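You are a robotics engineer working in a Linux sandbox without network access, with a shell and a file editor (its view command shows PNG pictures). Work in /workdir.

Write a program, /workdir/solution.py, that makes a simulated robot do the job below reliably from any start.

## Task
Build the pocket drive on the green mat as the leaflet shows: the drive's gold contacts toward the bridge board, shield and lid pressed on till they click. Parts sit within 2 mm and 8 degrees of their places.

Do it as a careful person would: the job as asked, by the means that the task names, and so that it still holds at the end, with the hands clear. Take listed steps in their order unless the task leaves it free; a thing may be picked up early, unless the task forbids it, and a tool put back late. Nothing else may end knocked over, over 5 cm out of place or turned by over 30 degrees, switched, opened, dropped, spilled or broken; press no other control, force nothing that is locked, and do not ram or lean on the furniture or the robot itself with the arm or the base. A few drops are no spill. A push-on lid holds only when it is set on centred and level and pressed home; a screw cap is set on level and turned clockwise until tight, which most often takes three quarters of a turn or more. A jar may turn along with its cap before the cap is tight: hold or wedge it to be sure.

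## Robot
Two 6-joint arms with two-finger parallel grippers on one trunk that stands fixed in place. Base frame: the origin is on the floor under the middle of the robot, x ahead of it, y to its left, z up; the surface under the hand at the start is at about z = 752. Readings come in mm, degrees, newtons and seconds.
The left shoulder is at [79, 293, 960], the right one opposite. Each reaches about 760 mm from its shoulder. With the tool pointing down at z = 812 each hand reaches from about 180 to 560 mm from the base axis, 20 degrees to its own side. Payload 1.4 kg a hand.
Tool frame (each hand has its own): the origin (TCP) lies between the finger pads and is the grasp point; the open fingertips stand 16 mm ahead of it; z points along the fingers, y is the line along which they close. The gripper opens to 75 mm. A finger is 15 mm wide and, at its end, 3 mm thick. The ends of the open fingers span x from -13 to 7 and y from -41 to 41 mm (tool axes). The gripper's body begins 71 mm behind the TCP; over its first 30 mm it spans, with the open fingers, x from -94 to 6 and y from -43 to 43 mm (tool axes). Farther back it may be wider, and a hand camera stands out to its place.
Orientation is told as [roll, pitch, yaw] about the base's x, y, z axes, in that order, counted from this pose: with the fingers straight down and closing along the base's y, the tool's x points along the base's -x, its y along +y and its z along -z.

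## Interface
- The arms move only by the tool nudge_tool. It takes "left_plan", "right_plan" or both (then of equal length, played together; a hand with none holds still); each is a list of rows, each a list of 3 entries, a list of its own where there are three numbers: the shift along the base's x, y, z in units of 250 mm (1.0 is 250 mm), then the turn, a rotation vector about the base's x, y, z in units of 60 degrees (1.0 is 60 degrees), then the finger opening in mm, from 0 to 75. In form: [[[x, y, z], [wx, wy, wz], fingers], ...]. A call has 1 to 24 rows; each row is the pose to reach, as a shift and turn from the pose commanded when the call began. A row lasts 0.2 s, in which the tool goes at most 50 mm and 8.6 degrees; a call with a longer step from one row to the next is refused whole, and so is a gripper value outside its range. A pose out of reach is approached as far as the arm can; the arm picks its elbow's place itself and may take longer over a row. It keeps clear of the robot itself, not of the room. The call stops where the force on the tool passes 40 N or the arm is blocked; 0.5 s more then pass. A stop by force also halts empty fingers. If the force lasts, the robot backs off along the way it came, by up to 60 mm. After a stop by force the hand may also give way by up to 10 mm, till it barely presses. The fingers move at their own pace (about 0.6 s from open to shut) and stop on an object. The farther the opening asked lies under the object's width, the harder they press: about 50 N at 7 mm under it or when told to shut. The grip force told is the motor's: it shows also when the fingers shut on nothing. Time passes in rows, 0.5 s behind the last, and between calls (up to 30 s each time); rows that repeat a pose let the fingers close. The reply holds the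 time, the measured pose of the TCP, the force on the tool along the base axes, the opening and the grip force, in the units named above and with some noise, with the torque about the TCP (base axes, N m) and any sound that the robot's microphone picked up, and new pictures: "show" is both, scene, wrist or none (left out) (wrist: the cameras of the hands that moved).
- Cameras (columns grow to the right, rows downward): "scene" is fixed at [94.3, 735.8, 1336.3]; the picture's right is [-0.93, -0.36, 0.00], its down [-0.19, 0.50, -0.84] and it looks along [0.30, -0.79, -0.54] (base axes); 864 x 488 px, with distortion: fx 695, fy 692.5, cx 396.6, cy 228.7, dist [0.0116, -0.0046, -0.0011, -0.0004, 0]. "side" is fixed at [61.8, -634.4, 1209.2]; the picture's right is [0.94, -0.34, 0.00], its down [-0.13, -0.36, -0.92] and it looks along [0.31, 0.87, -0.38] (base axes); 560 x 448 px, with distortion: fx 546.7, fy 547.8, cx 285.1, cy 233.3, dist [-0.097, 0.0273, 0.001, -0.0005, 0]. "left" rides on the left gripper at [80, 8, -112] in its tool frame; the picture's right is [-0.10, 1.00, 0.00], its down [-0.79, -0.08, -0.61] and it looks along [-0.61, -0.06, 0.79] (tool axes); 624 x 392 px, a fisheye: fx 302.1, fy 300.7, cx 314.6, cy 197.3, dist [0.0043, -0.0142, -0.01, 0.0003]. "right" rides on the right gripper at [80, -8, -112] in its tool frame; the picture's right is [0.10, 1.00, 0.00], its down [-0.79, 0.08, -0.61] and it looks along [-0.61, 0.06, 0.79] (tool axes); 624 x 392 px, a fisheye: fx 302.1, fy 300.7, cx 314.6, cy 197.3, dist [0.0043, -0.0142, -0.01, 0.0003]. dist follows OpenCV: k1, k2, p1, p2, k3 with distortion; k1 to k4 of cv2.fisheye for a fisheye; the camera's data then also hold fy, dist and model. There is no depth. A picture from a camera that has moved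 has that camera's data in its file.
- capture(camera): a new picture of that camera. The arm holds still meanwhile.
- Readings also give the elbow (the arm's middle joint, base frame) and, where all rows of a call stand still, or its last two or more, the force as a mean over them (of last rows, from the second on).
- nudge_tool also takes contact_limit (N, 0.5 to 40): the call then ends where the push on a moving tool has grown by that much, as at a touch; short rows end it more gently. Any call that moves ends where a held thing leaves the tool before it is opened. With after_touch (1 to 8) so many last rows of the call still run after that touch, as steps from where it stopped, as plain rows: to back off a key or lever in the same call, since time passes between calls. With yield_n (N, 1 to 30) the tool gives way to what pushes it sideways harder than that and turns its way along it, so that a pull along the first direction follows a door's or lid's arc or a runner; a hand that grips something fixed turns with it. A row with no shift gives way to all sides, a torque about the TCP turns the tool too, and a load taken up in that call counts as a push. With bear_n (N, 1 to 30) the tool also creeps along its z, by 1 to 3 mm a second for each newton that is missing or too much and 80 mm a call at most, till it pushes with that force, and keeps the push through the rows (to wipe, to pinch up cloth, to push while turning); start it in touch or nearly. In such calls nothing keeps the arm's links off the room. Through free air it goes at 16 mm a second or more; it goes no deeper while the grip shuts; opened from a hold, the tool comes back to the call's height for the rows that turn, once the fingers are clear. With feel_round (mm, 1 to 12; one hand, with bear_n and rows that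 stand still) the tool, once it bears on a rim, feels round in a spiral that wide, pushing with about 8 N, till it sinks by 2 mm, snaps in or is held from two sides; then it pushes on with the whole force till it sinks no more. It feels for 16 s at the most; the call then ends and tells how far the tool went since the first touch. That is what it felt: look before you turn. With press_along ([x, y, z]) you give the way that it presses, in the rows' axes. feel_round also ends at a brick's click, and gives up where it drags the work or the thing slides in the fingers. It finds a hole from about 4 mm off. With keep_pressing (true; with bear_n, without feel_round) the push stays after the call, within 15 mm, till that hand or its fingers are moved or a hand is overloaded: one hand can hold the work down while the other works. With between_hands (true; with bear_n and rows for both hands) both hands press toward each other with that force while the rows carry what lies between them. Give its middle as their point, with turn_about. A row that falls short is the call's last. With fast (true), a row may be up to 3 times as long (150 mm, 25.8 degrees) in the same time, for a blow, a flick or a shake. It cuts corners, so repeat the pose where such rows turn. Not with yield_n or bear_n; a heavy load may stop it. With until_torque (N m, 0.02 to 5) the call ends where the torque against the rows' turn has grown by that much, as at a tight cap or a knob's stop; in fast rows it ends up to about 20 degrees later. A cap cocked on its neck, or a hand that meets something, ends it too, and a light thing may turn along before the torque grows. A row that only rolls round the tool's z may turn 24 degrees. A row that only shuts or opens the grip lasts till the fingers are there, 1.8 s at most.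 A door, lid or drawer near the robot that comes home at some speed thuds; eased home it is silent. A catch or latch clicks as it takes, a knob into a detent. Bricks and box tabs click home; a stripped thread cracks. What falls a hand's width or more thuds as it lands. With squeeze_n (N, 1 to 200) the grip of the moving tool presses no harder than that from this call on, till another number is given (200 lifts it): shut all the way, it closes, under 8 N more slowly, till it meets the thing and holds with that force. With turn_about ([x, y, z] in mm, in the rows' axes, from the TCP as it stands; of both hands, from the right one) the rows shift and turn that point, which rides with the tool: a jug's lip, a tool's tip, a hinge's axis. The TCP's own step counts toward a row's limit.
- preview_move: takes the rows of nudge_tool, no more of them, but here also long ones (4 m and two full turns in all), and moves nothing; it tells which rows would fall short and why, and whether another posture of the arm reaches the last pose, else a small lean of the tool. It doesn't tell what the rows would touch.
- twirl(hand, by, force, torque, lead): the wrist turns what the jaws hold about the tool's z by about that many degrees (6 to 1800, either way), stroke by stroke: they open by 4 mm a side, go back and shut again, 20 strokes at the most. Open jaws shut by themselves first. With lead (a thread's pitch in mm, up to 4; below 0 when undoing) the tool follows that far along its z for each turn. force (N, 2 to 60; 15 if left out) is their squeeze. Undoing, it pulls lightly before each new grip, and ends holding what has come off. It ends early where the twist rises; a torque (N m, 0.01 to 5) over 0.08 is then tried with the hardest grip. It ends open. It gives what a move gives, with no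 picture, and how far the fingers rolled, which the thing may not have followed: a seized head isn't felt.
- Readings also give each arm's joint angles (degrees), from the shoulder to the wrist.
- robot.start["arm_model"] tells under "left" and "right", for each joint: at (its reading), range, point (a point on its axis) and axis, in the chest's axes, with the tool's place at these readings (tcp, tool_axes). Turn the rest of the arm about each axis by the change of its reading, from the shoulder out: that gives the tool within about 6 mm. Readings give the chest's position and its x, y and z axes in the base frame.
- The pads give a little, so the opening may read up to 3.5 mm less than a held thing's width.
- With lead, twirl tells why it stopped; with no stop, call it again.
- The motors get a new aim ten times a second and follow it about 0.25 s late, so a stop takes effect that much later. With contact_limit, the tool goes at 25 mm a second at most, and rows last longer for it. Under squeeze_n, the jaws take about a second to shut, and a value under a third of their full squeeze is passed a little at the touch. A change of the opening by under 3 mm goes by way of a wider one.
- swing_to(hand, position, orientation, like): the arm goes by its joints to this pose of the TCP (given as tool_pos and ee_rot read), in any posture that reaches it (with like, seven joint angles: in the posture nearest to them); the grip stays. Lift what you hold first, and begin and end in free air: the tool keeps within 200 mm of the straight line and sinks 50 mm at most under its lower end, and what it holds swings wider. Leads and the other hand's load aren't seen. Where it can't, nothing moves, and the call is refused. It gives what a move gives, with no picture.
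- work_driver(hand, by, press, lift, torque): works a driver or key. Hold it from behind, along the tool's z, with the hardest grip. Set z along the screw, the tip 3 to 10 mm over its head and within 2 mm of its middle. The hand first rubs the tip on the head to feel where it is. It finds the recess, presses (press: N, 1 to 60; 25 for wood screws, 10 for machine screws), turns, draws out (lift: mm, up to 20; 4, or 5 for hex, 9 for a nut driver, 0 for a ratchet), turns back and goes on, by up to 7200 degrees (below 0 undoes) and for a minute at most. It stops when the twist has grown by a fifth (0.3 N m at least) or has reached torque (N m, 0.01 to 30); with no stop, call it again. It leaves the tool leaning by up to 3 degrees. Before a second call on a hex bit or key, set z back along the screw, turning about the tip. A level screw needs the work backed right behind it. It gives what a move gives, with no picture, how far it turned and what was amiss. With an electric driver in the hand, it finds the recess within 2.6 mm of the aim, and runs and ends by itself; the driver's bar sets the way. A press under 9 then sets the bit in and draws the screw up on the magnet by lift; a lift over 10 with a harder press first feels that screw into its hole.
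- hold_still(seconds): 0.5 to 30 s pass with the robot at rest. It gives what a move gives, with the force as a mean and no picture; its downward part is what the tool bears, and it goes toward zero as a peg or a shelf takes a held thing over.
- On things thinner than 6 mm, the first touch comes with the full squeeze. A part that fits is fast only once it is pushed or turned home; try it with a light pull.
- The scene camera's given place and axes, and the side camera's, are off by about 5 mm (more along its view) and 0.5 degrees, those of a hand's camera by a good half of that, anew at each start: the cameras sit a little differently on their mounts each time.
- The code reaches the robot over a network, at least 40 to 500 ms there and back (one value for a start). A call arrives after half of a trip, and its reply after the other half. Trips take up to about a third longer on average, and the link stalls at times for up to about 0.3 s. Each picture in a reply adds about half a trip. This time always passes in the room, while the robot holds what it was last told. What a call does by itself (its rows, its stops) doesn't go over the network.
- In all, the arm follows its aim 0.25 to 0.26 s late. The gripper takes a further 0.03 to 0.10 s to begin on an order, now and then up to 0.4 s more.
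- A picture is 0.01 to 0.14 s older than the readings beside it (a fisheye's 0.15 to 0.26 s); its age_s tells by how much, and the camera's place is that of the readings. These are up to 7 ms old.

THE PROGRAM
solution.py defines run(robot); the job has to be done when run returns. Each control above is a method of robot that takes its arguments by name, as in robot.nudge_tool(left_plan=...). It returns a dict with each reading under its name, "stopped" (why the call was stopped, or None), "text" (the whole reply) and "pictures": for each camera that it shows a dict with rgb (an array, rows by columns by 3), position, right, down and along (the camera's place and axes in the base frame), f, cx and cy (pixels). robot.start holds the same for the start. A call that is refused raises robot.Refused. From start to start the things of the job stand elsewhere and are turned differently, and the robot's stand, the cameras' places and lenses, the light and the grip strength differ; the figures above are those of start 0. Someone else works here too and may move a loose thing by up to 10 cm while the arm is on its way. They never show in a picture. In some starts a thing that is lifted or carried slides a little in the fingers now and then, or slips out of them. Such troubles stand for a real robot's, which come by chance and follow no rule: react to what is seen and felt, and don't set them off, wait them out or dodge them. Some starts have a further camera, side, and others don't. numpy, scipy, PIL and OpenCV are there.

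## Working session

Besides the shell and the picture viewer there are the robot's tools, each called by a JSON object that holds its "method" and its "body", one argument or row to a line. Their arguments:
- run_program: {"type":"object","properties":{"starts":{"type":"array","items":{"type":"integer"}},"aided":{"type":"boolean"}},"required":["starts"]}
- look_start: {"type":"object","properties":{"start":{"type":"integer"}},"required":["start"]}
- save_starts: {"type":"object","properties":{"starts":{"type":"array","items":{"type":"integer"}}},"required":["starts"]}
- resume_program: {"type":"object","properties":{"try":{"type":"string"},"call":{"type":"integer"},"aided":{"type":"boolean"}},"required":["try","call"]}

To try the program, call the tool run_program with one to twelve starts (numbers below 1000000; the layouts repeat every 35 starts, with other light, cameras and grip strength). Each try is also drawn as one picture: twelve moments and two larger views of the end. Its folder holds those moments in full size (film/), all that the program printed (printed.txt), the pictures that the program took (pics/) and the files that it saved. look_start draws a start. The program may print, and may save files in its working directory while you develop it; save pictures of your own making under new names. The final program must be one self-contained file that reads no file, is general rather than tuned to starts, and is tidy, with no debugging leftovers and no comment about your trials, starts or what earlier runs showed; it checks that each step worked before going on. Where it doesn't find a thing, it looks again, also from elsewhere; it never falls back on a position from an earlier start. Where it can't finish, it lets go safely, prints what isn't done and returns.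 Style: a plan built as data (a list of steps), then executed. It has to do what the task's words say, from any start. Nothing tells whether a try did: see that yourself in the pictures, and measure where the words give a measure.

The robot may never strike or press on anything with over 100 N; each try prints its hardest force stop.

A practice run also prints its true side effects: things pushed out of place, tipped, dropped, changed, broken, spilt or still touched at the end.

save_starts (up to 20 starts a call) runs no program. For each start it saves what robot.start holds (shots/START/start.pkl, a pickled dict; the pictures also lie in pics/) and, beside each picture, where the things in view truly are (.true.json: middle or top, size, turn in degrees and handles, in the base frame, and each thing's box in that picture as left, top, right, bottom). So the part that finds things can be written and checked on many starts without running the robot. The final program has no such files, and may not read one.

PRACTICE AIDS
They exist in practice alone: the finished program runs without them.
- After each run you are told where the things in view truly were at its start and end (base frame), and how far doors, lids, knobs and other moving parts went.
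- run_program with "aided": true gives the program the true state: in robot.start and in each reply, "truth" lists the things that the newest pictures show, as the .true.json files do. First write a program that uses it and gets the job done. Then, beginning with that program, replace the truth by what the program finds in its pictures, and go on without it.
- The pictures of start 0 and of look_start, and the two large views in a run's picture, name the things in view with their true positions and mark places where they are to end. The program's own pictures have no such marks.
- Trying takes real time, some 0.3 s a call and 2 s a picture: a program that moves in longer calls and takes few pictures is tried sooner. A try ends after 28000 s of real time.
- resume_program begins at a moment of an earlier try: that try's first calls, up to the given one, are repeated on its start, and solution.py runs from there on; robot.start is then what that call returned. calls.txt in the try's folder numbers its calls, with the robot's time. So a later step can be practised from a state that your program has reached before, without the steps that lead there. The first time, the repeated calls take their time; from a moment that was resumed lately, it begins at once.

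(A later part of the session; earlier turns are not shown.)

{"method": "run_program", "body": {
  "starts": [1000,1101,1203,1305,1407,1509,1611,1713,1815,1917],
  "aided": false
}}

```text
start 1000: the program ran to its end; ended at 1093 s after 357 calls; force stops 0; side effects: none; picture: runs/033_start1000/film.png
truly, at the start (base frame, mm): lower case half middle [240.0, -208.0, 758.0], turned -108.0 degrees; blue corner bumper middle [363.0, -152.0, 758.0], turned 4.0 degrees; blue corner bumper middle [483.0, -155.0, 758.0], turned 42.0 degrees; blue corner bumper middle [212.0, -92.0, 758.0], turned -107.0 degrees; blue corner bumper middle [404.0, -154.0, 758.0], turned 101.0 degrees; green bridge board middle [391.0, 18.0, 770.0], turned -79.0 degrees; small bare drive middle [459.0, 31.0, 770.0], turned -79.0 degrees; brass chip shield middle [342.0, 9.0, 769.0], turned -79.0 degrees; ribbed case lid middle [404.0, -249.0, 758.0], turned -83.0 degrees; donor board middle [265.0, -435.0, 770.0], turned -90.0 degrees; board rest middle [265.0, -435.0, 759.0], turned -90.0 degrees; parts board middle [410.0, 22.0, 761.0], turned -79.0 degrees; head stack middle [275.0, 223.0, 773.0], turned -90.0 degrees; burnt board middle [450.0, -430.0, 756.0], turned -90.0 degrees; parts board middle [275.0, 270.0, 764.0], turned -90.0 degrees; brass thumb screw middle [240.0, -580.0, 773.0], turned -90.0 degrees
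truly, at the end (base frame, mm): lower case half middle [266.0, -169.0, 758.0], turned -117.0 degrees; blue corner bumper middle [234.0, -180.0, 761.0], turned 153.0 degrees; blue corner bumper middle [267.0, -117.0, 761.0], turned 63.0 degrees; blue corner bumper middle [275.0, -201.0, 761.0], turned -117.0 degrees; blue corner bumper middle [308.0, -138.0, 761.0], turned -27.0 degrees; green bridge board middle [246.0, -207.0, 761.0], turned -117.0 degrees; small bare drive middle [271.0, -158.0, 762.0], turned -117.0 degrees; brass chip shield middle [253.0, -210.0, 761.0], turned -116.0 degrees; ribbed case lid middle [266.0, -168.0, 765.0], turned -117.0 degrees; silver magnet yoke middle [275.0, 328.0, 771.0], turned -90.0 degrees; donor board middle [265.0, -435.0, 770.0], turned -90.0 degrees; board rest middle [265.0, -435.0, 759.0], turned -90.0 degrees; blue magnet yoke middle [275.0, 286.0, 769.0], turned -90.0 degrees; white air filter middle [250.0, 450.0, 760.0], turned -100.0 degrees; parts board middle [275.0, 270.0, 764.0], turned -90.0 degrees; head stack middle [275.0, 223.0, 773.0], turned -90.0 degrees
bring the case within reach: the right arm stopped in row 10 (right hand): the held thing left the tool
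bumper 4 into its pocket: the right arm stopped in row 9 (right hand): the held thing left the tool
stand up parts that fell or sit askew: the fingers did not close on the bumper as they should
The pocket drive is built.

start 1101: the program ran to its end; ended at 556 s after 189 calls; force stops 0; side effects: none; picture: runs/033_start1101/film.png
truly, at the start (base frame, mm): lower case half middle [551.0, -83.0, 758.0], turned -47.0 degrees; blue corner bumper middle [439.0, -45.0, 758.0], turned -137.0 degrees; blue corner bumper middle [351.0, -12.0, 758.0], turned 62.0 degrees; blue corner bumper middle [422.0, -232.0, 758.0], turned -21.0 degrees; blue corner bumper middle [479.0, -230.0, 758.0], turned -91.0 degrees; green bridge board middle [501.0, 94.0, 770.0], turned -96.0 degrees; small bare drive middle [571.0, 88.0, 770.0], turned -96.0 degrees; brass chip shield middle [452.0, 100.0, 769.0], turned -96.0 degrees; ribbed case lid middle [423.0, -128.0, 758.0], turned -86.0 degrees; silver magnet yoke middle [375.0, 378.0, 771.0], turned -90.0 degrees; white air filter middle [350.0, 500.0, 760.0], turned -100.0 degrees; blue magnet yoke middle [375.0, 336.0, 769.0], turned -90.0 degrees; parts board middle [375.0, 320.0, 764.0], turned -90.0 degrees; head stack middle [375.0, 273.0, 773.0], turned -90.0 degrees; clear service cover middle [545.0, 320.0, 773.0], turned -90.0 degrees; donor board middle [365.0, -385.0, 770.0], turned -90.0 degrees
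truly, at the end (base frame, mm): lower case half middle [340.0, 66.0, 758.0], turned 179.0 degrees; blue corner bumper middle [315.0, 43.0, 761.0], turned 179.0 degrees; blue corner bumper middle [386.0, 42.0, 761.0], turned -91.0 degrees; blue corner bumper middle [316.0, 90.0, 761.0], turned 89.0 degrees; blue corner bumper middle [386.0, 89.0, 761.0], turned -1.0 degrees; green bridge board middle [297.0, 66.0, 761.0], turned 179.0 degrees; small bare drive middle [350.0, 66.0, 762.0], turned 179.0 degrees; brass chip shield middle [298.0, 58.0, 761.0], turned 179.0 degrees; ribbed case lid middle [340.0, 66.0, 764.0], turned 179.0 degrees; donor board middle [365.0, -385.0, 770.0], turned -90.0 degrees; silver magnet yoke middle [375.0, 378.0, 771.0], turned -90.0 degrees; blue magnet yoke middle [375.0, 336.0, 769.0], turned -90.0 degrees; board rest middle [365.0, -385.0, 759.0], turned -90.0 degrees; parts board middle [375.0, 320.0, 764.0], turned -90.0 degrees; head stack middle [375.0, 273.0, 773.0], turned -90.0 degrees; brass thumb screw middle [340.0, -530.0, 773.0], turned -90.0 degrees
bring the case within reach: the case is not where it was
The pocket drive is built.

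start 1203: the program ran to its end; ended at 506 s after 178 calls; force stops 0; side effects: none; picture: runs/033_start1203/film.png
truly, at the start (base frame, mm): lower case half middle [587.0, 60.0, 758.0], turned -73.0 degrees; blue corner bumper middle [379.0, 264.0, 758.0], turned 150.0 degrees; blue corner bumper middle [383.0, -53.0, 758.0], turned -90.0 degrees; blue corner bumper middle [477.0, 86.0, 758.0], turned -71.0 degrees; blue corner bumper middle [318.0, 82.0, 758.0], turned 96.0 degrees; green bridge board middle [510.0, 193.0, 770.0], turned -91.0 degrees; small bare drive middle [580.0, 193.0, 770.0], turned -91.0 degrees; brass chip shield middle [460.0, 194.0, 769.0], turned -91.0 degrees; ribbed case lid middle [524.0, -97.0, 758.0], turned -42.0 degrees; donor board middle [365.0, -285.0, 770.0], turned -90.0 degrees; board rest middle [365.0, -285.0, 759.0], turned -90.0 degrees; head stack middle [375.0, 373.0, 773.0], turned -90.0 degrees; parts board middle [530.0, 193.0, 761.0], turned -91.0 degrees; parts board middle [375.0, 420.0, 764.0], turned -90.0 degrees; blue magnet yoke middle [375.0, 436.0, 769.0], turned -90.0 degrees; burnt board middle [550.0, -280.0, 756.0], turned -90.0 degrees
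truly, at the end (base frame, mm): lower case half middle [393.0, 21.0, 758.0], turned -30.0 degrees; blue corner bumper middle [403.0, -12.0, 761.0], turned -120.0 degrees; blue corner bumper middle [365.0, 64.0, 761.0], turned 60.0 degrees; blue corner bumper middle [342.0, 23.0, 761.0], turned 150.0 degrees; blue corner bumper middle [426.0, 28.0, 761.0], turned -30.0 degrees; green bridge board middle [430.0, -1.0, 761.0], turned -30.0 degrees; small bare drive middle [384.0, 25.0, 762.0], turned -30.0 degrees; brass chip shield middle [434.0, 6.0, 761.0], turned -30.0 degrees; ribbed case lid middle [393.0, 21.0, 764.0], turned -30.0 degrees; brass thumb screw middle [340.0, -430.0, 773.0], turned -90.0 degrees; head stack middle [375.0, 373.0, 773.0], turned -90.0 degrees; screw rest middle [340.0, -430.0, 759.0], turned -90.0 degrees; blue magnet yoke middle [375.0, 436.0, 769.0], turned -90.0 degrees; donor board middle [365.0, -285.0, 770.0], turned -90.0 degrees; parts board middle [375.0, 420.0, 764.0], turned -90.0 degrees; silver magnet yoke middle [375.0, 478.0, 771.0], turned -90.0 degrees
The pocket drive is built.

start 1305: the program ran to its end; ended at 478 s after 171 calls; force stops 0; side effects: none; picture: runs/033_start1305/film.png
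truly, at the start (base frame, mm): lower case half middle [563.0, -23.0, 758.0], turned 74.0 degrees; blue corner bumper middle [286.0, -142.0, 758.0], turned 82.0 degrees; blue corner bumper middle [504.0, -150.0, 758.0], turned 11.0 degrees; blue corner bumper middle [402.0, -226.0, 758.0], turned -5.0 degrees; blue corner bumper middle [576.0, -170.0, 758.0], turned 136.0 degrees; green bridge board middle [365.0, 56.0, 770.0], turned -81.0 degrees; small bare drive middle [434.0, 68.0, 770.0], turned -81.0 degrees; brass chip shield middle [315.0, 49.0, 769.0], turned -81.0 degrees; ribbed case lid middle [401.0, -132.0, 758.0], turned -47.0 degrees; parts board middle [384.0, 60.0, 761.0], turned -81.0 degrees; head stack middle [375.0, 273.0, 773.0], turned -90.0 degrees; donor board middle [365.0, -385.0, 770.0], turned -90.0 degrees; board rest middle [365.0, -385.0, 759.0], turned -90.0 degrees; parts board middle [375.0, 320.0, 764.0], turned -90.0 degrees; blue magnet yoke middle [375.0, 336.0, 769.0], turned -90.0 degrees; burnt board middle [550.0, -380.0, 756.0], turned -90.0 degrees
truly, at the end (base frame, mm): lower case half middle [500.0, -232.0, 758.0], turned -2.0 degrees; blue corner bumper middle [455.0, -208.0, 761.0], turned 88.0 degrees; blue corner bumper middle [524.0, -257.0, 761.0], turned -92.0 degrees; blue corner bumper middle [454.0, -254.0, 761.0], turned 178.0 degrees; blue corner bumper middle [525.0, -210.0, 761.0], turned -2.0 degrees; green bridge board middle [544.0, -233.0, 761.0], turned -2.0 degrees; small bare drive middle [489.0, -231.0, 762.0], turned -2.0 degrees; brass chip shield middle [543.0, -225.0, 761.0], turned -2.0 degrees; ribbed case lid middle [500.0, -232.0, 765.0], turned -2.0 degrees; donor board middle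 [365.0, -385.0, 770.0], turned -90.0 degrees; silver magnet yoke middle [375.0, 378.0, 771.0], turned -90.0 degrees; blue magnet yoke middle [375.0, 336.0, 769.0], turned -90.0 degrees; board rest middle [365.0, -385.0, 759.0], turned -90.0 degrees; parts board middle [375.0, 320.0, 764.0], turned -90.0 degrees; head stack middle [375.0, 273.0, 773.0], turned -90.0 degrees; brass thumb screw middle [340.0, -530.0, 773.0], turned -90.0 degrees
The pocket drive is built.

start 1407: the program ran to its end; ended at 1317 s after 346 calls; force stops 0; side effects: none; picture: runs/033_start1407/film.png
truly, at the start (base frame, mm): lower case half middle [472.0, -128.0, 758.0], turned 99.0 degrees; blue corner bumper middle [447.0, 24.0, 758.0], turned -99.0 degrees; blue corner bumper middle [209.0, 173.0, 758.0], turned 138.0 degrees; blue corner bumper middle [266.0, 104.0, 758.0], turned 68.0 degrees; blue corner bumper middle [404.0, 79.0, 758.0], turned 19.0 degrees; green bridge board middle [365.0, 184.0, 770.0], turned -89.0 degrees; small bare drive middle [435.0, 186.0, 770.0], turned -89.0 degrees; brass chip shield middle [315.0, 183.0, 769.0], turned -89.0 degrees; ribbed case lid middle [342.0, -86.0, 758.0], turned 47.0 degrees; parts board middle [385.0, 185.0, 761.0], turned -89.0 degrees; head stack middle [275.0, 373.0, 773.0], turned -90.0 degrees; donor board middle [265.0, -285.0, 770.0], turned -90.0 degrees; board rest middle [265.0, -285.0, 759.0], turned -90.0 degrees; parts board middle [275.0, 420.0, 764.0], turned -90.0 degrees; blue magnet yoke middle [275.0, 436.0, 769.0], turned -90.0 degrees; clear service cover middle [445.0, 420.0, 773.0], turned -90.0 degrees
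truly, at the end (base frame, mm): lower case half middle [310.0, 41.0, 758.0], turned -121.0 degrees; blue corner bumper middle [317.0, 8.0, 761.0], turned -121.0 degrees; blue corner bumper middle [277.0, 32.0, 761.0], turned 149.0 degrees; blue corner bumper middle [314.0, 93.0, 761.0], turned 60.0 degrees; blue corner bumper middle [353.0, 69.0, 761.0], turned -32.0 degrees; green bridge board middle [288.0, 4.0, 761.0], turned -121.0 degrees; small bare drive middle [315.0, 51.0, 762.0], turned -121.0 degrees; brass chip shield middle [295.0, 1.0, 761.0], turned -122.0 degrees; ribbed case lid middle [310.0, 41.0, 764.0], turned -121.0 degrees; head stack middle [275.0, 373.0, 773.0], turned -90.0 degrees; brass thumb screw middle [240.0, -430.0, 773.0], turned -90.0 degrees; blue magnet yoke middle [275.0, 436.0, 769.0], turned -90.0 degrees; parts board middle [275.0, 420.0, 764.0], turned -90.0 degrees; donor board middle [265.0, -285.0, 770.0], turned -90.0 degrees; silver magnet yoke middle [275.0, 478.0, 771.0], turned -90.0 degrees; screw rest middle [240.0, -430.0, 759.0], turned -90.0 degrees
bumper 4 into its pocket: the fingers did not close on the bumper as they should
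lid on: the case is not where it was
lid on: the case is not where it was
lid on: the left arm stopped in row 7 (left hand): the held thing left the tool
lid on: the case is not where it was
lid on: the case is not where it was
lid on: the case is not where it was
The pocket drive is built.

start 1509: the program ran to its end; ended at 483 s after 167 calls; force stops 0; side effects: none; picture: runs/033_start1509/film.png
truly, at the start (base frame, mm): lower case half middle [600.0, -28.0, 758.0], turned 123.0 degrees; blue corner bumper middle [365.0, -60.0, 758.0], turned -146.0 degrees; blue corner bumper middle [468.0, -142.0, 758.0], turned 84.0 degrees; blue corner bumper middle [467.0, -99.0, 758.0], turned -122.0 degrees; blue corner bumper middle [377.0, -131.0, 758.0], turned -159.0 degrees; green bridge board middle [464.0, 171.0, 770.0], turned -90.0 degrees; small bare drive middle [534.0, 172.0, 770.0], turned -90.0 degrees; brass chip shield middle [414.0, 171.0, 769.0], turned -90.0 degrees; ribbed case lid middle [541.0, -176.0, 758.0], turned -102.0 degrees; donor board middle [415.0, -335.0, 770.0], turned -90.0 degrees; silver magnet yoke middle [425.0, 428.0, 771.0], turned -90.0 degrees; board rest middle [415.0, -335.0, 759.0], turned -90.0 degrees; blue magnet yoke middle [425.0, 386.0, 769.0], turned -90.0 degrees; parts board middle [425.0, 370.0, 764.0], turned -90.0 degrees; head stack middle [425.0, 323.0, 773.0], turned -90.0 degrees; white air filter middle [400.0, 550.0, 760.0], turned -100.0 degrees
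truly, at the end (base frame, mm): lower case half middle [415.0, 35.0, 758.0], turned 149.0 degrees; blue corner bumper middle [442.0, -9.0, 761.0], turned -121.0 degrees; blue corner bumper middle [466.0, 31.0, 761.0], turned -31.0 degrees; blue corner bumper middle [406.0, 67.0, 761.0], turned 59.0 degrees; blue corner bumper middle [382.0, 28.0, 761.0], turned 149.0 degrees; green bridge board middle [378.0, 57.0, 761.0], turned 149.0 degrees; small bare drive middle [423.0, 29.0, 762.0], turned 149.0 degrees; brass chip shield middle [374.0, 50.0, 761.0], turned 149.0 degrees; ribbed case lid middle [415.0, 35.0, 764.0], turned 149.0 degrees; donor board middle [415.0, -335.0, 770.0], turned -90.0 degrees; brass thumb screw middle [390.0, -480.0, 773.0], turned -90.0 degrees; blue magnet yoke middle [425.0, 386.0, 769.0], turned -90.0 degrees; head stack middle [425.0, 323.0, 773.0], turned -90.0 degrees; silver magnet yoke middle [425.0, 428.0, 771.0], turned -90.0 degrees; board rest middle [415.0, -335.0, 759.0], turned -90.0 degrees; parts board middle [425.0, 370.0, 764.0], turned -90.0 degrees
The pocket drive is built.

start 1611: the program ran to its end; ended at 513 s after 175 calls; force stops 0; side effects: none; picture: runs/033_start1611/film.png
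truly, at the start (base frame, mm): lower case half middle [321.0, -99.0, 758.0], turned 82.0 degrees; blue corner bumper middle [430.0, -102.0, 758.0], turned -117.0 degrees; blue corner bumper middle [422.0, -173.0, 758.0], turned 75.0 degrees; blue corner bumper middle [440.0, -260.0, 758.0], turned -41.0 degrees; blue corner bumper middle [506.0, -9.0, 758.0], turned -105.0 degrees; green bridge board middle [444.0, 96.0, 770.0], turned -93.0 degrees; small bare drive middle [514.0, 93.0, 770.0], turned -93.0 degrees; brass chip shield middle [394.0, 100.0, 769.0], turned -93.0 degrees; ribbed case lid middle [533.0, -113.0, 758.0], turned -129.0 degrees; parts board middle [464.0, 96.0, 761.0], turned -93.0 degrees; head stack middle [375.0, 273.0, 773.0], turned -90.0 degrees; parts board middle [375.0, 320.0, 764.0], turned -90.0 degrees; blue magnet yoke middle [375.0, 336.0, 769.0], turned -90.0 degrees; donor board middle [365.0, -385.0, 770.0], turned -90.0 degrees; board rest middle [365.0, -385.0, 759.0], turned -90.0 degrees; silver magnet yoke middle [375.0, 378.0, 771.0], turned -90.0 degrees
truly, at the end (base frame, mm): lower case half middle [320.0, -100.0, 758.0], turned 83.0 degrees; blue corner bumper middle [337.0, -148.0, 761.0], turned -98.0 degrees; blue corner bumper middle [300.0, -72.0, 761.0], turned 82.0 degrees; blue corner bumper middle [346.0, -79.0, 761.0], turned -7.0 degrees; blue corner bumper middle [291.0, -142.0, 761.0], turned 172.0 degrees; green bridge board middle [326.0, -57.0, 761.0], turned 82.0 degrees; small bare drive middle [318.0, -111.0, 762.0], turned 82.0 degrees; brass chip shield middle [318.0, -57.0, 761.0], turned -8.0 degrees; ribbed case lid middle [320.0, -100.0, 764.0], turned 82.0 degrees; donor board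 middle [365.0, -385.0, 770.0], turned -90.0 degrees; silver magnet yoke middle [375.0, 378.0, 771.0], turned -90.0 degrees; blue magnet yoke middle [375.0, 336.0, 769.0], turned -90.0 degrees; board rest middle [365.0, -385.0, 759.0], turned -90.0 degrees; parts board middle [375.0, 320.0, 764.0], turned -90.0 degrees; head stack middle [375.0, 273.0, 773.0], turned -90.0 degrees; brass thumb screw middle [340.0, -530.0, 773.0], turned -90.0 degrees
The pocket drive is built.

start 1713: the program ran to its end; ended at 603 s after 177 calls; force stops 0; side effects: none; picture: runs/033_start1713/film.png
truly, at the start (base frame, mm): lower case half middle [562.0, -48.0, 758.0], turned 23.0 degrees; blue corner bumper middle [519.0, -208.0, 758.0], turned -136.0 degrees; blue corner bumper middle [349.0, -26.0, 758.0], turned 105.0 degrees; blue corner bumper middle [270.0, -197.0, 758.0], turned -145.0 degrees; blue corner bumper middle [407.0, -22.0, 758.0], turned 107.0 degrees; green bridge board middle [441.0, 113.0, 770.0], turned -94.0 degrees; small bare drive middle [510.0, 108.0, 770.0], turned -94.0 degrees; brass chip shield middle [391.0, 117.0, 769.0], turned -94.0 degrees; ribbed case lid middle [426.0, -187.0, 758.0], turned 61.0 degrees; parts board middle [461.0, 112.0, 761.0], turned -94.0 degrees; head stack middle [375.0, 273.0, 773.0], turned -90.0 degrees; parts board middle [375.0, 320.0, 764.0], turned -90.0 degrees; blue magnet yoke middle [375.0, 336.0, 769.0], turned -90.0 degrees; silver magnet yoke middle [375.0, 378.0, 771.0], turned -90.0 degrees; donor board middle [365.0, -385.0, 770.0], turned -90.0 degrees; board rest middle [365.0, -385.0, 759.0], turned -90.0 degrees
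truly, at the end (base frame, mm): lower case half middle [323.0, 39.0, 758.0], turned 119.0 degrees; blue corner bumper middle [332.0, 71.0, 761.0], turned 29.0 degrees; blue corner bumper middle [291.0, 49.0, 761.0], turned 118.0 degrees; blue corner bumper middle [365.0, 9.0, 761.0], turned -61.0 degrees; blue corner bumper middle [325.0, -12.0, 761.0], turned -152.0 degrees; green bridge board middle [302.0, 76.0, 761.0], turned 119.0 degrees; small bare drive middle [328.0, 30.0, 762.0], turned 118.0 degrees; brass chip shield middle [296.0, 72.0, 761.0], turned -62.0 degrees; ribbed case lid middle [323.0, 39.0, 764.0], turned 119.0 degrees; donor board middle [365.0, -385.0, 770.0], turned -90.0 degrees; silver magnet yoke middle [375.0, 378.0, 771.0], turned -90.0 degrees; blue magnet yoke middle [375.0, 336.0, 769.0], turned -90.0 degrees; board rest middle [365.0, -385.0, 759.0], turned -90.0 degrees; parts board middle [375.0, 320.0, 764.0], turned -90.0 degrees; head stack middle [375.0, 273.0, 773.0], turned -90.0 degrees; brass thumb screw middle [340.0, -530.0, 773.0], turned -90.0 degrees
bumper 2 into its pocket: the bumper is not where it was
The pocket drive is built.

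start 1815: the program ran to its end; ended at 483 s after 170 calls; force stops 0; side effects: none; picture: runs/033_start1815/film.png
truly, at the start (base frame, mm): lower case half middle [451.0, 27.0, 758.0], turned 43.0 degrees; blue corner bumper middle [535.0, 62.0, 758.0], turned 87.0 degrees; blue corner bumper middle [407.0, -166.0, 758.0], turned 125.0 degrees; blue corner bumper middle [422.0, -73.0, 758.0], turned -117.0 degrees; blue corner bumper middle [442.0, -126.0, 758.0], turned -45.0 degrees; green bridge board middle [265.0, 178.0, 770.0], turned -82.0 degrees; small bare drive middle [334.0, 189.0, 770.0], turned -82.0 degrees; brass chip shield middle [215.0, 171.0, 769.0], turned -82.0 degrees; ribbed case lid middle [307.0, -56.0, 758.0], turned 80.0 degrees; parts board middle [285.0, 182.0, 761.0], turned -82.0 degrees; donor board middle [265.0, -285.0, 770.0], turned -90.0 degrees; board rest middle [265.0, -285.0, 759.0], turned -90.0 degrees; head stack middle [275.0, 373.0, 773.0], turned -90.0 degrees; burnt board middle [450.0, -280.0, 756.0], turned -90.0 degrees; parts board middle [275.0, 420.0, 764.0], turned -90.0 degrees; brass thumb screw middle [240.0, -430.0, 773.0], turned -90.0 degrees
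truly, at the end (base frame, mm): lower case half middle [377.0, 39.0, 758.0], turned -31.0 degrees; blue corner bumper middle [410.0, 46.0, 761.0], turned -31.0 degrees; blue corner bumper middle [326.0, 43.0, 761.0], turned 149.0 degrees; blue corner bumper middle [386.0, 7.0, 761.0], turned -121.0 degrees; blue corner bumper middle [350.0, 83.0, 761.0], turned 59.0 degrees; green bridge board middle [414.0, 17.0, 761.0], turned -31.0 degrees; small bare drive middle [368.0, 45.0, 762.0], turned -31.0 degrees; brass chip shield middle [417.0, 24.0, 761.0], turned -31.0 degrees; ribbed case lid middle [377.0, 39.0, 764.0], turned -31.0 degrees; head stack middle [275.0, 373.0, 773.0], turned -90.0 degrees; brass thumb screw middle [240.0, -430.0, 773.0], turned -90.0 degrees; blue magnet yoke middle [275.0, 436.0, 769.0], turned -90.0 degrees; parts board middle [275.0, 420.0, 764.0], turned -90.0 degrees; silver magnet yoke middle [275.0, 478.0, 771.0], turned -90.0 degrees; donor board middle [265.0, -285.0, 770.0], turned -90.0 degrees; screw rest middle [240.0, -430.0, 759.0], turned -90.0 degrees
The pocket drive is built.

start 1917: the program ran to its end; ended at 801 s after 241 calls; force stops 0; side effects: none; picture: runs/033_start1917/film.png
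truly, at the start (base frame, mm): lower case half middle [396.0, 23.0, 758.0], turned 78.0 degrees; blue corner bumper middle [540.0, -246.0, 758.0], turned 148.0 degrees; blue corner bumper middle [557.0, -207.0, 758.0], turned -124.0 degrees; blue corner bumper middle [513.0, -118.0, 758.0], turned 117.0 degrees; blue corner bumper middle [457.0, -146.0, 758.0], turned -115.0 degrees; green bridge board middle [558.0, -2.0, 770.0], turned -61.0 degrees; small bare drive middle [619.0, 33.0, 770.0], turned -61.0 degrees; brass chip shield middle [514.0, -25.0, 769.0], turned -61.0 degrees; ribbed case lid middle [466.0, -245.0, 758.0], turned 105.0 degrees; white air filter middle [400.0, 450.0, 760.0], turned -100.0 degrees; silver magnet yoke middle [425.0, 328.0, 771.0], turned -90.0 degrees; blue magnet yoke middle [425.0, 286.0, 769.0], turned -90.0 degrees; parts board middle [425.0, 270.0, 764.0], turned -90.0 degrees; head stack middle [425.0, 223.0, 773.0], turned -90.0 degrees; donor board middle [415.0, -435.0, 770.0], turned -90.0 degrees; board rest middle [415.0, -435.0, 759.0], turned -90.0 degrees
truly, at the end (base frame, mm): lower case half middle [393.0, 23.0, 758.0], turned 76.0 degrees; blue corner bumper middle [359.0, -17.0, 761.0], turned 166.0 degrees; blue corner bumper middle [421.0, 41.0, 761.0], turned -14.0 degrees; blue corner bumper middle [376.0, 52.0, 761.0], turned 76.0 degrees; blue corner bumper middle [404.0, -28.0, 761.0], turned -104.0 degrees; green bridge board middle [403.0, 64.0, 761.0], turned 76.0 degrees; small bare drive middle [390.0, 12.0, 762.0], turned 76.0 degrees; brass chip shield middle [395.0, 65.0, 761.0], turned 77.0 degrees; ribbed case lid middle [393.0, 23.0, 764.0], turned 76.0 degrees; donor board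 middle [415.0, -435.0, 770.0], turned -90.0 degrees; white air filter middle [400.0, 450.0, 760.0], turned -100.0 degrees; silver magnet yoke middle [425.0, 328.0, 771.0], turned -90.0 degrees; board rest middle [415.0, -435.0, 759.0], turned -90.0 degrees; blue magnet yoke middle [425.0, 286.0, 769.0], turned -90.0 degrees; parts board middle [425.0, 270.0, 764.0], turned -90.0 degrees; head stack middle [425.0, 223.0, 773.0], turned -90.0 degrees
shield over the chip: the fingers did not close on the chip shield as they should
drive between the bumpers, contacts toward the board: the left arm stopped in row 11 (left hand): the held thing left the tool
stand up parts that fell or sit askew: the right hand met something on its way down
The pocket drive is built.
```

```bash
cd /workdir && md5sum solution.py && wc -l solution.py && ls runs | tail -15 && ls runs/033_start1407 && cat runs/033_start1407/printed.txt && cat dev/endcheck.py
```

```text
7d2fe0857d6985de725db8400c0ca362  solution.py
2553 solution.py
032_start202
032_start203
032_start204
032_start205
032_start206
033_start1000
033_start1101
033_start1203
033_start1305
033_start1407
033_start1509
033_start1611
033_start1713
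033_start1815
033_start1917
calls.txt
film
film.png
pics
printed.txt
solution.py
bumper 4 into its pocket: the fingers did not close on the bumper as they should
lid on: the case is not where it was
lid on: the case is not where it was
lid on: the left arm stopped in row 7 (left hand): the held thing left the tool
lid on: the case is not where it was
lid on: the case is not where it was
lid on: the case is not where it was
The pocket drive is built.
"""endcheck.py FILE : FILE holds 'truly, at the end' lines; prints the worst offsets from the seats in the case's frame."""
import re, sys, math
SEAT={'green bridge board':[(42.35+0.6,0,0)],'small bare drive':[(-11,0,0)],'ribbed case lid':[(0,0,0)],
      'brass chip shield':[(42.2,8.15,a) for a in (0,90,180,270)],'blue corner bumper':[(24,23,0),(-46,23,90),(-46,-23,180),(24,-23,270)]}
for line in open(sys.argv[1]):
    items=[(n.strip(),*map(float,v)) for n,*v in re.findall(r"([a-z ]+) middle \[([-\d.]+), ([-\d.]+), ([-\d.]+)\], turned ([-\d.]+)",line)]
    if not items: continue
    c=[i for i in items if i[0]=='lower case half'][0]; a=math.radians(c[4]); out=[]
    for n,x,y,z,t in items:
        if n in SEAT:
            u,v=(x-c[1])*math.cos(a)+(y-c[2])*math.sin(a),-(x-c[1])*math.sin(a)+(y-c[2])*math.cos(a)
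            out.append(min((math.hypot(u-s[0],v-s[1])+abs((t-c[4]-s[2]+180)%360-180)/100,abs((t-c[4]-s[2]+180)%360-180)) for s in SEAT[n]))
    print(line[:4],len(out),'parts, worst %.1f mm, %.0f deg'%(max(o[0] for o in out),max(o[1] for o in out)))
```

```bash
cd /workdir && grep -n "not where it was\|def lid_aside\|def locate_case\|def land_lid\|def insert" solution.py && grep -n "#" solution.py | wc -l && grep -n -i "open(\|truth\|trace\|start [0-9]\|trial\|imwrite\|pickle" solution.py | head -20
```

```text
1610:def lid_aside(seat, grip):
2150:            raise Trouble(f"the {thing.kind.name} is not where it was")
2220:    def locate_case(self, sight):
2225:            raise Trouble("the case is not where it was")
2310:    def land_lid(self, move, target):
2326:    def insert(self, move):
2407:                raise Trouble("a part is not where it was")
27
351:        white = np.linalg.cholesky(inv(scatter + np.eye(3) * (1 + 0.03 * np.trace(scatter)))).astype(np.float32)
1010:    def ease_open(self, opening):
1423:        reach = 2 * sight.view.focal[0] * math.sqrt(np.trace(doubt[:3, :3])) / norm(T[:3, 3])
2206:        arm.ease_open(min(75.0, arm.width + gap))
2269:        move.arm.ease_open(move.width + PICK_GAPS[1])
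2484:                arm.ease_open(min(75.0, max(arm.opening, arm.width + PICK_GAPS[1])))
2497:                        arm.ease_open(75.0)
```

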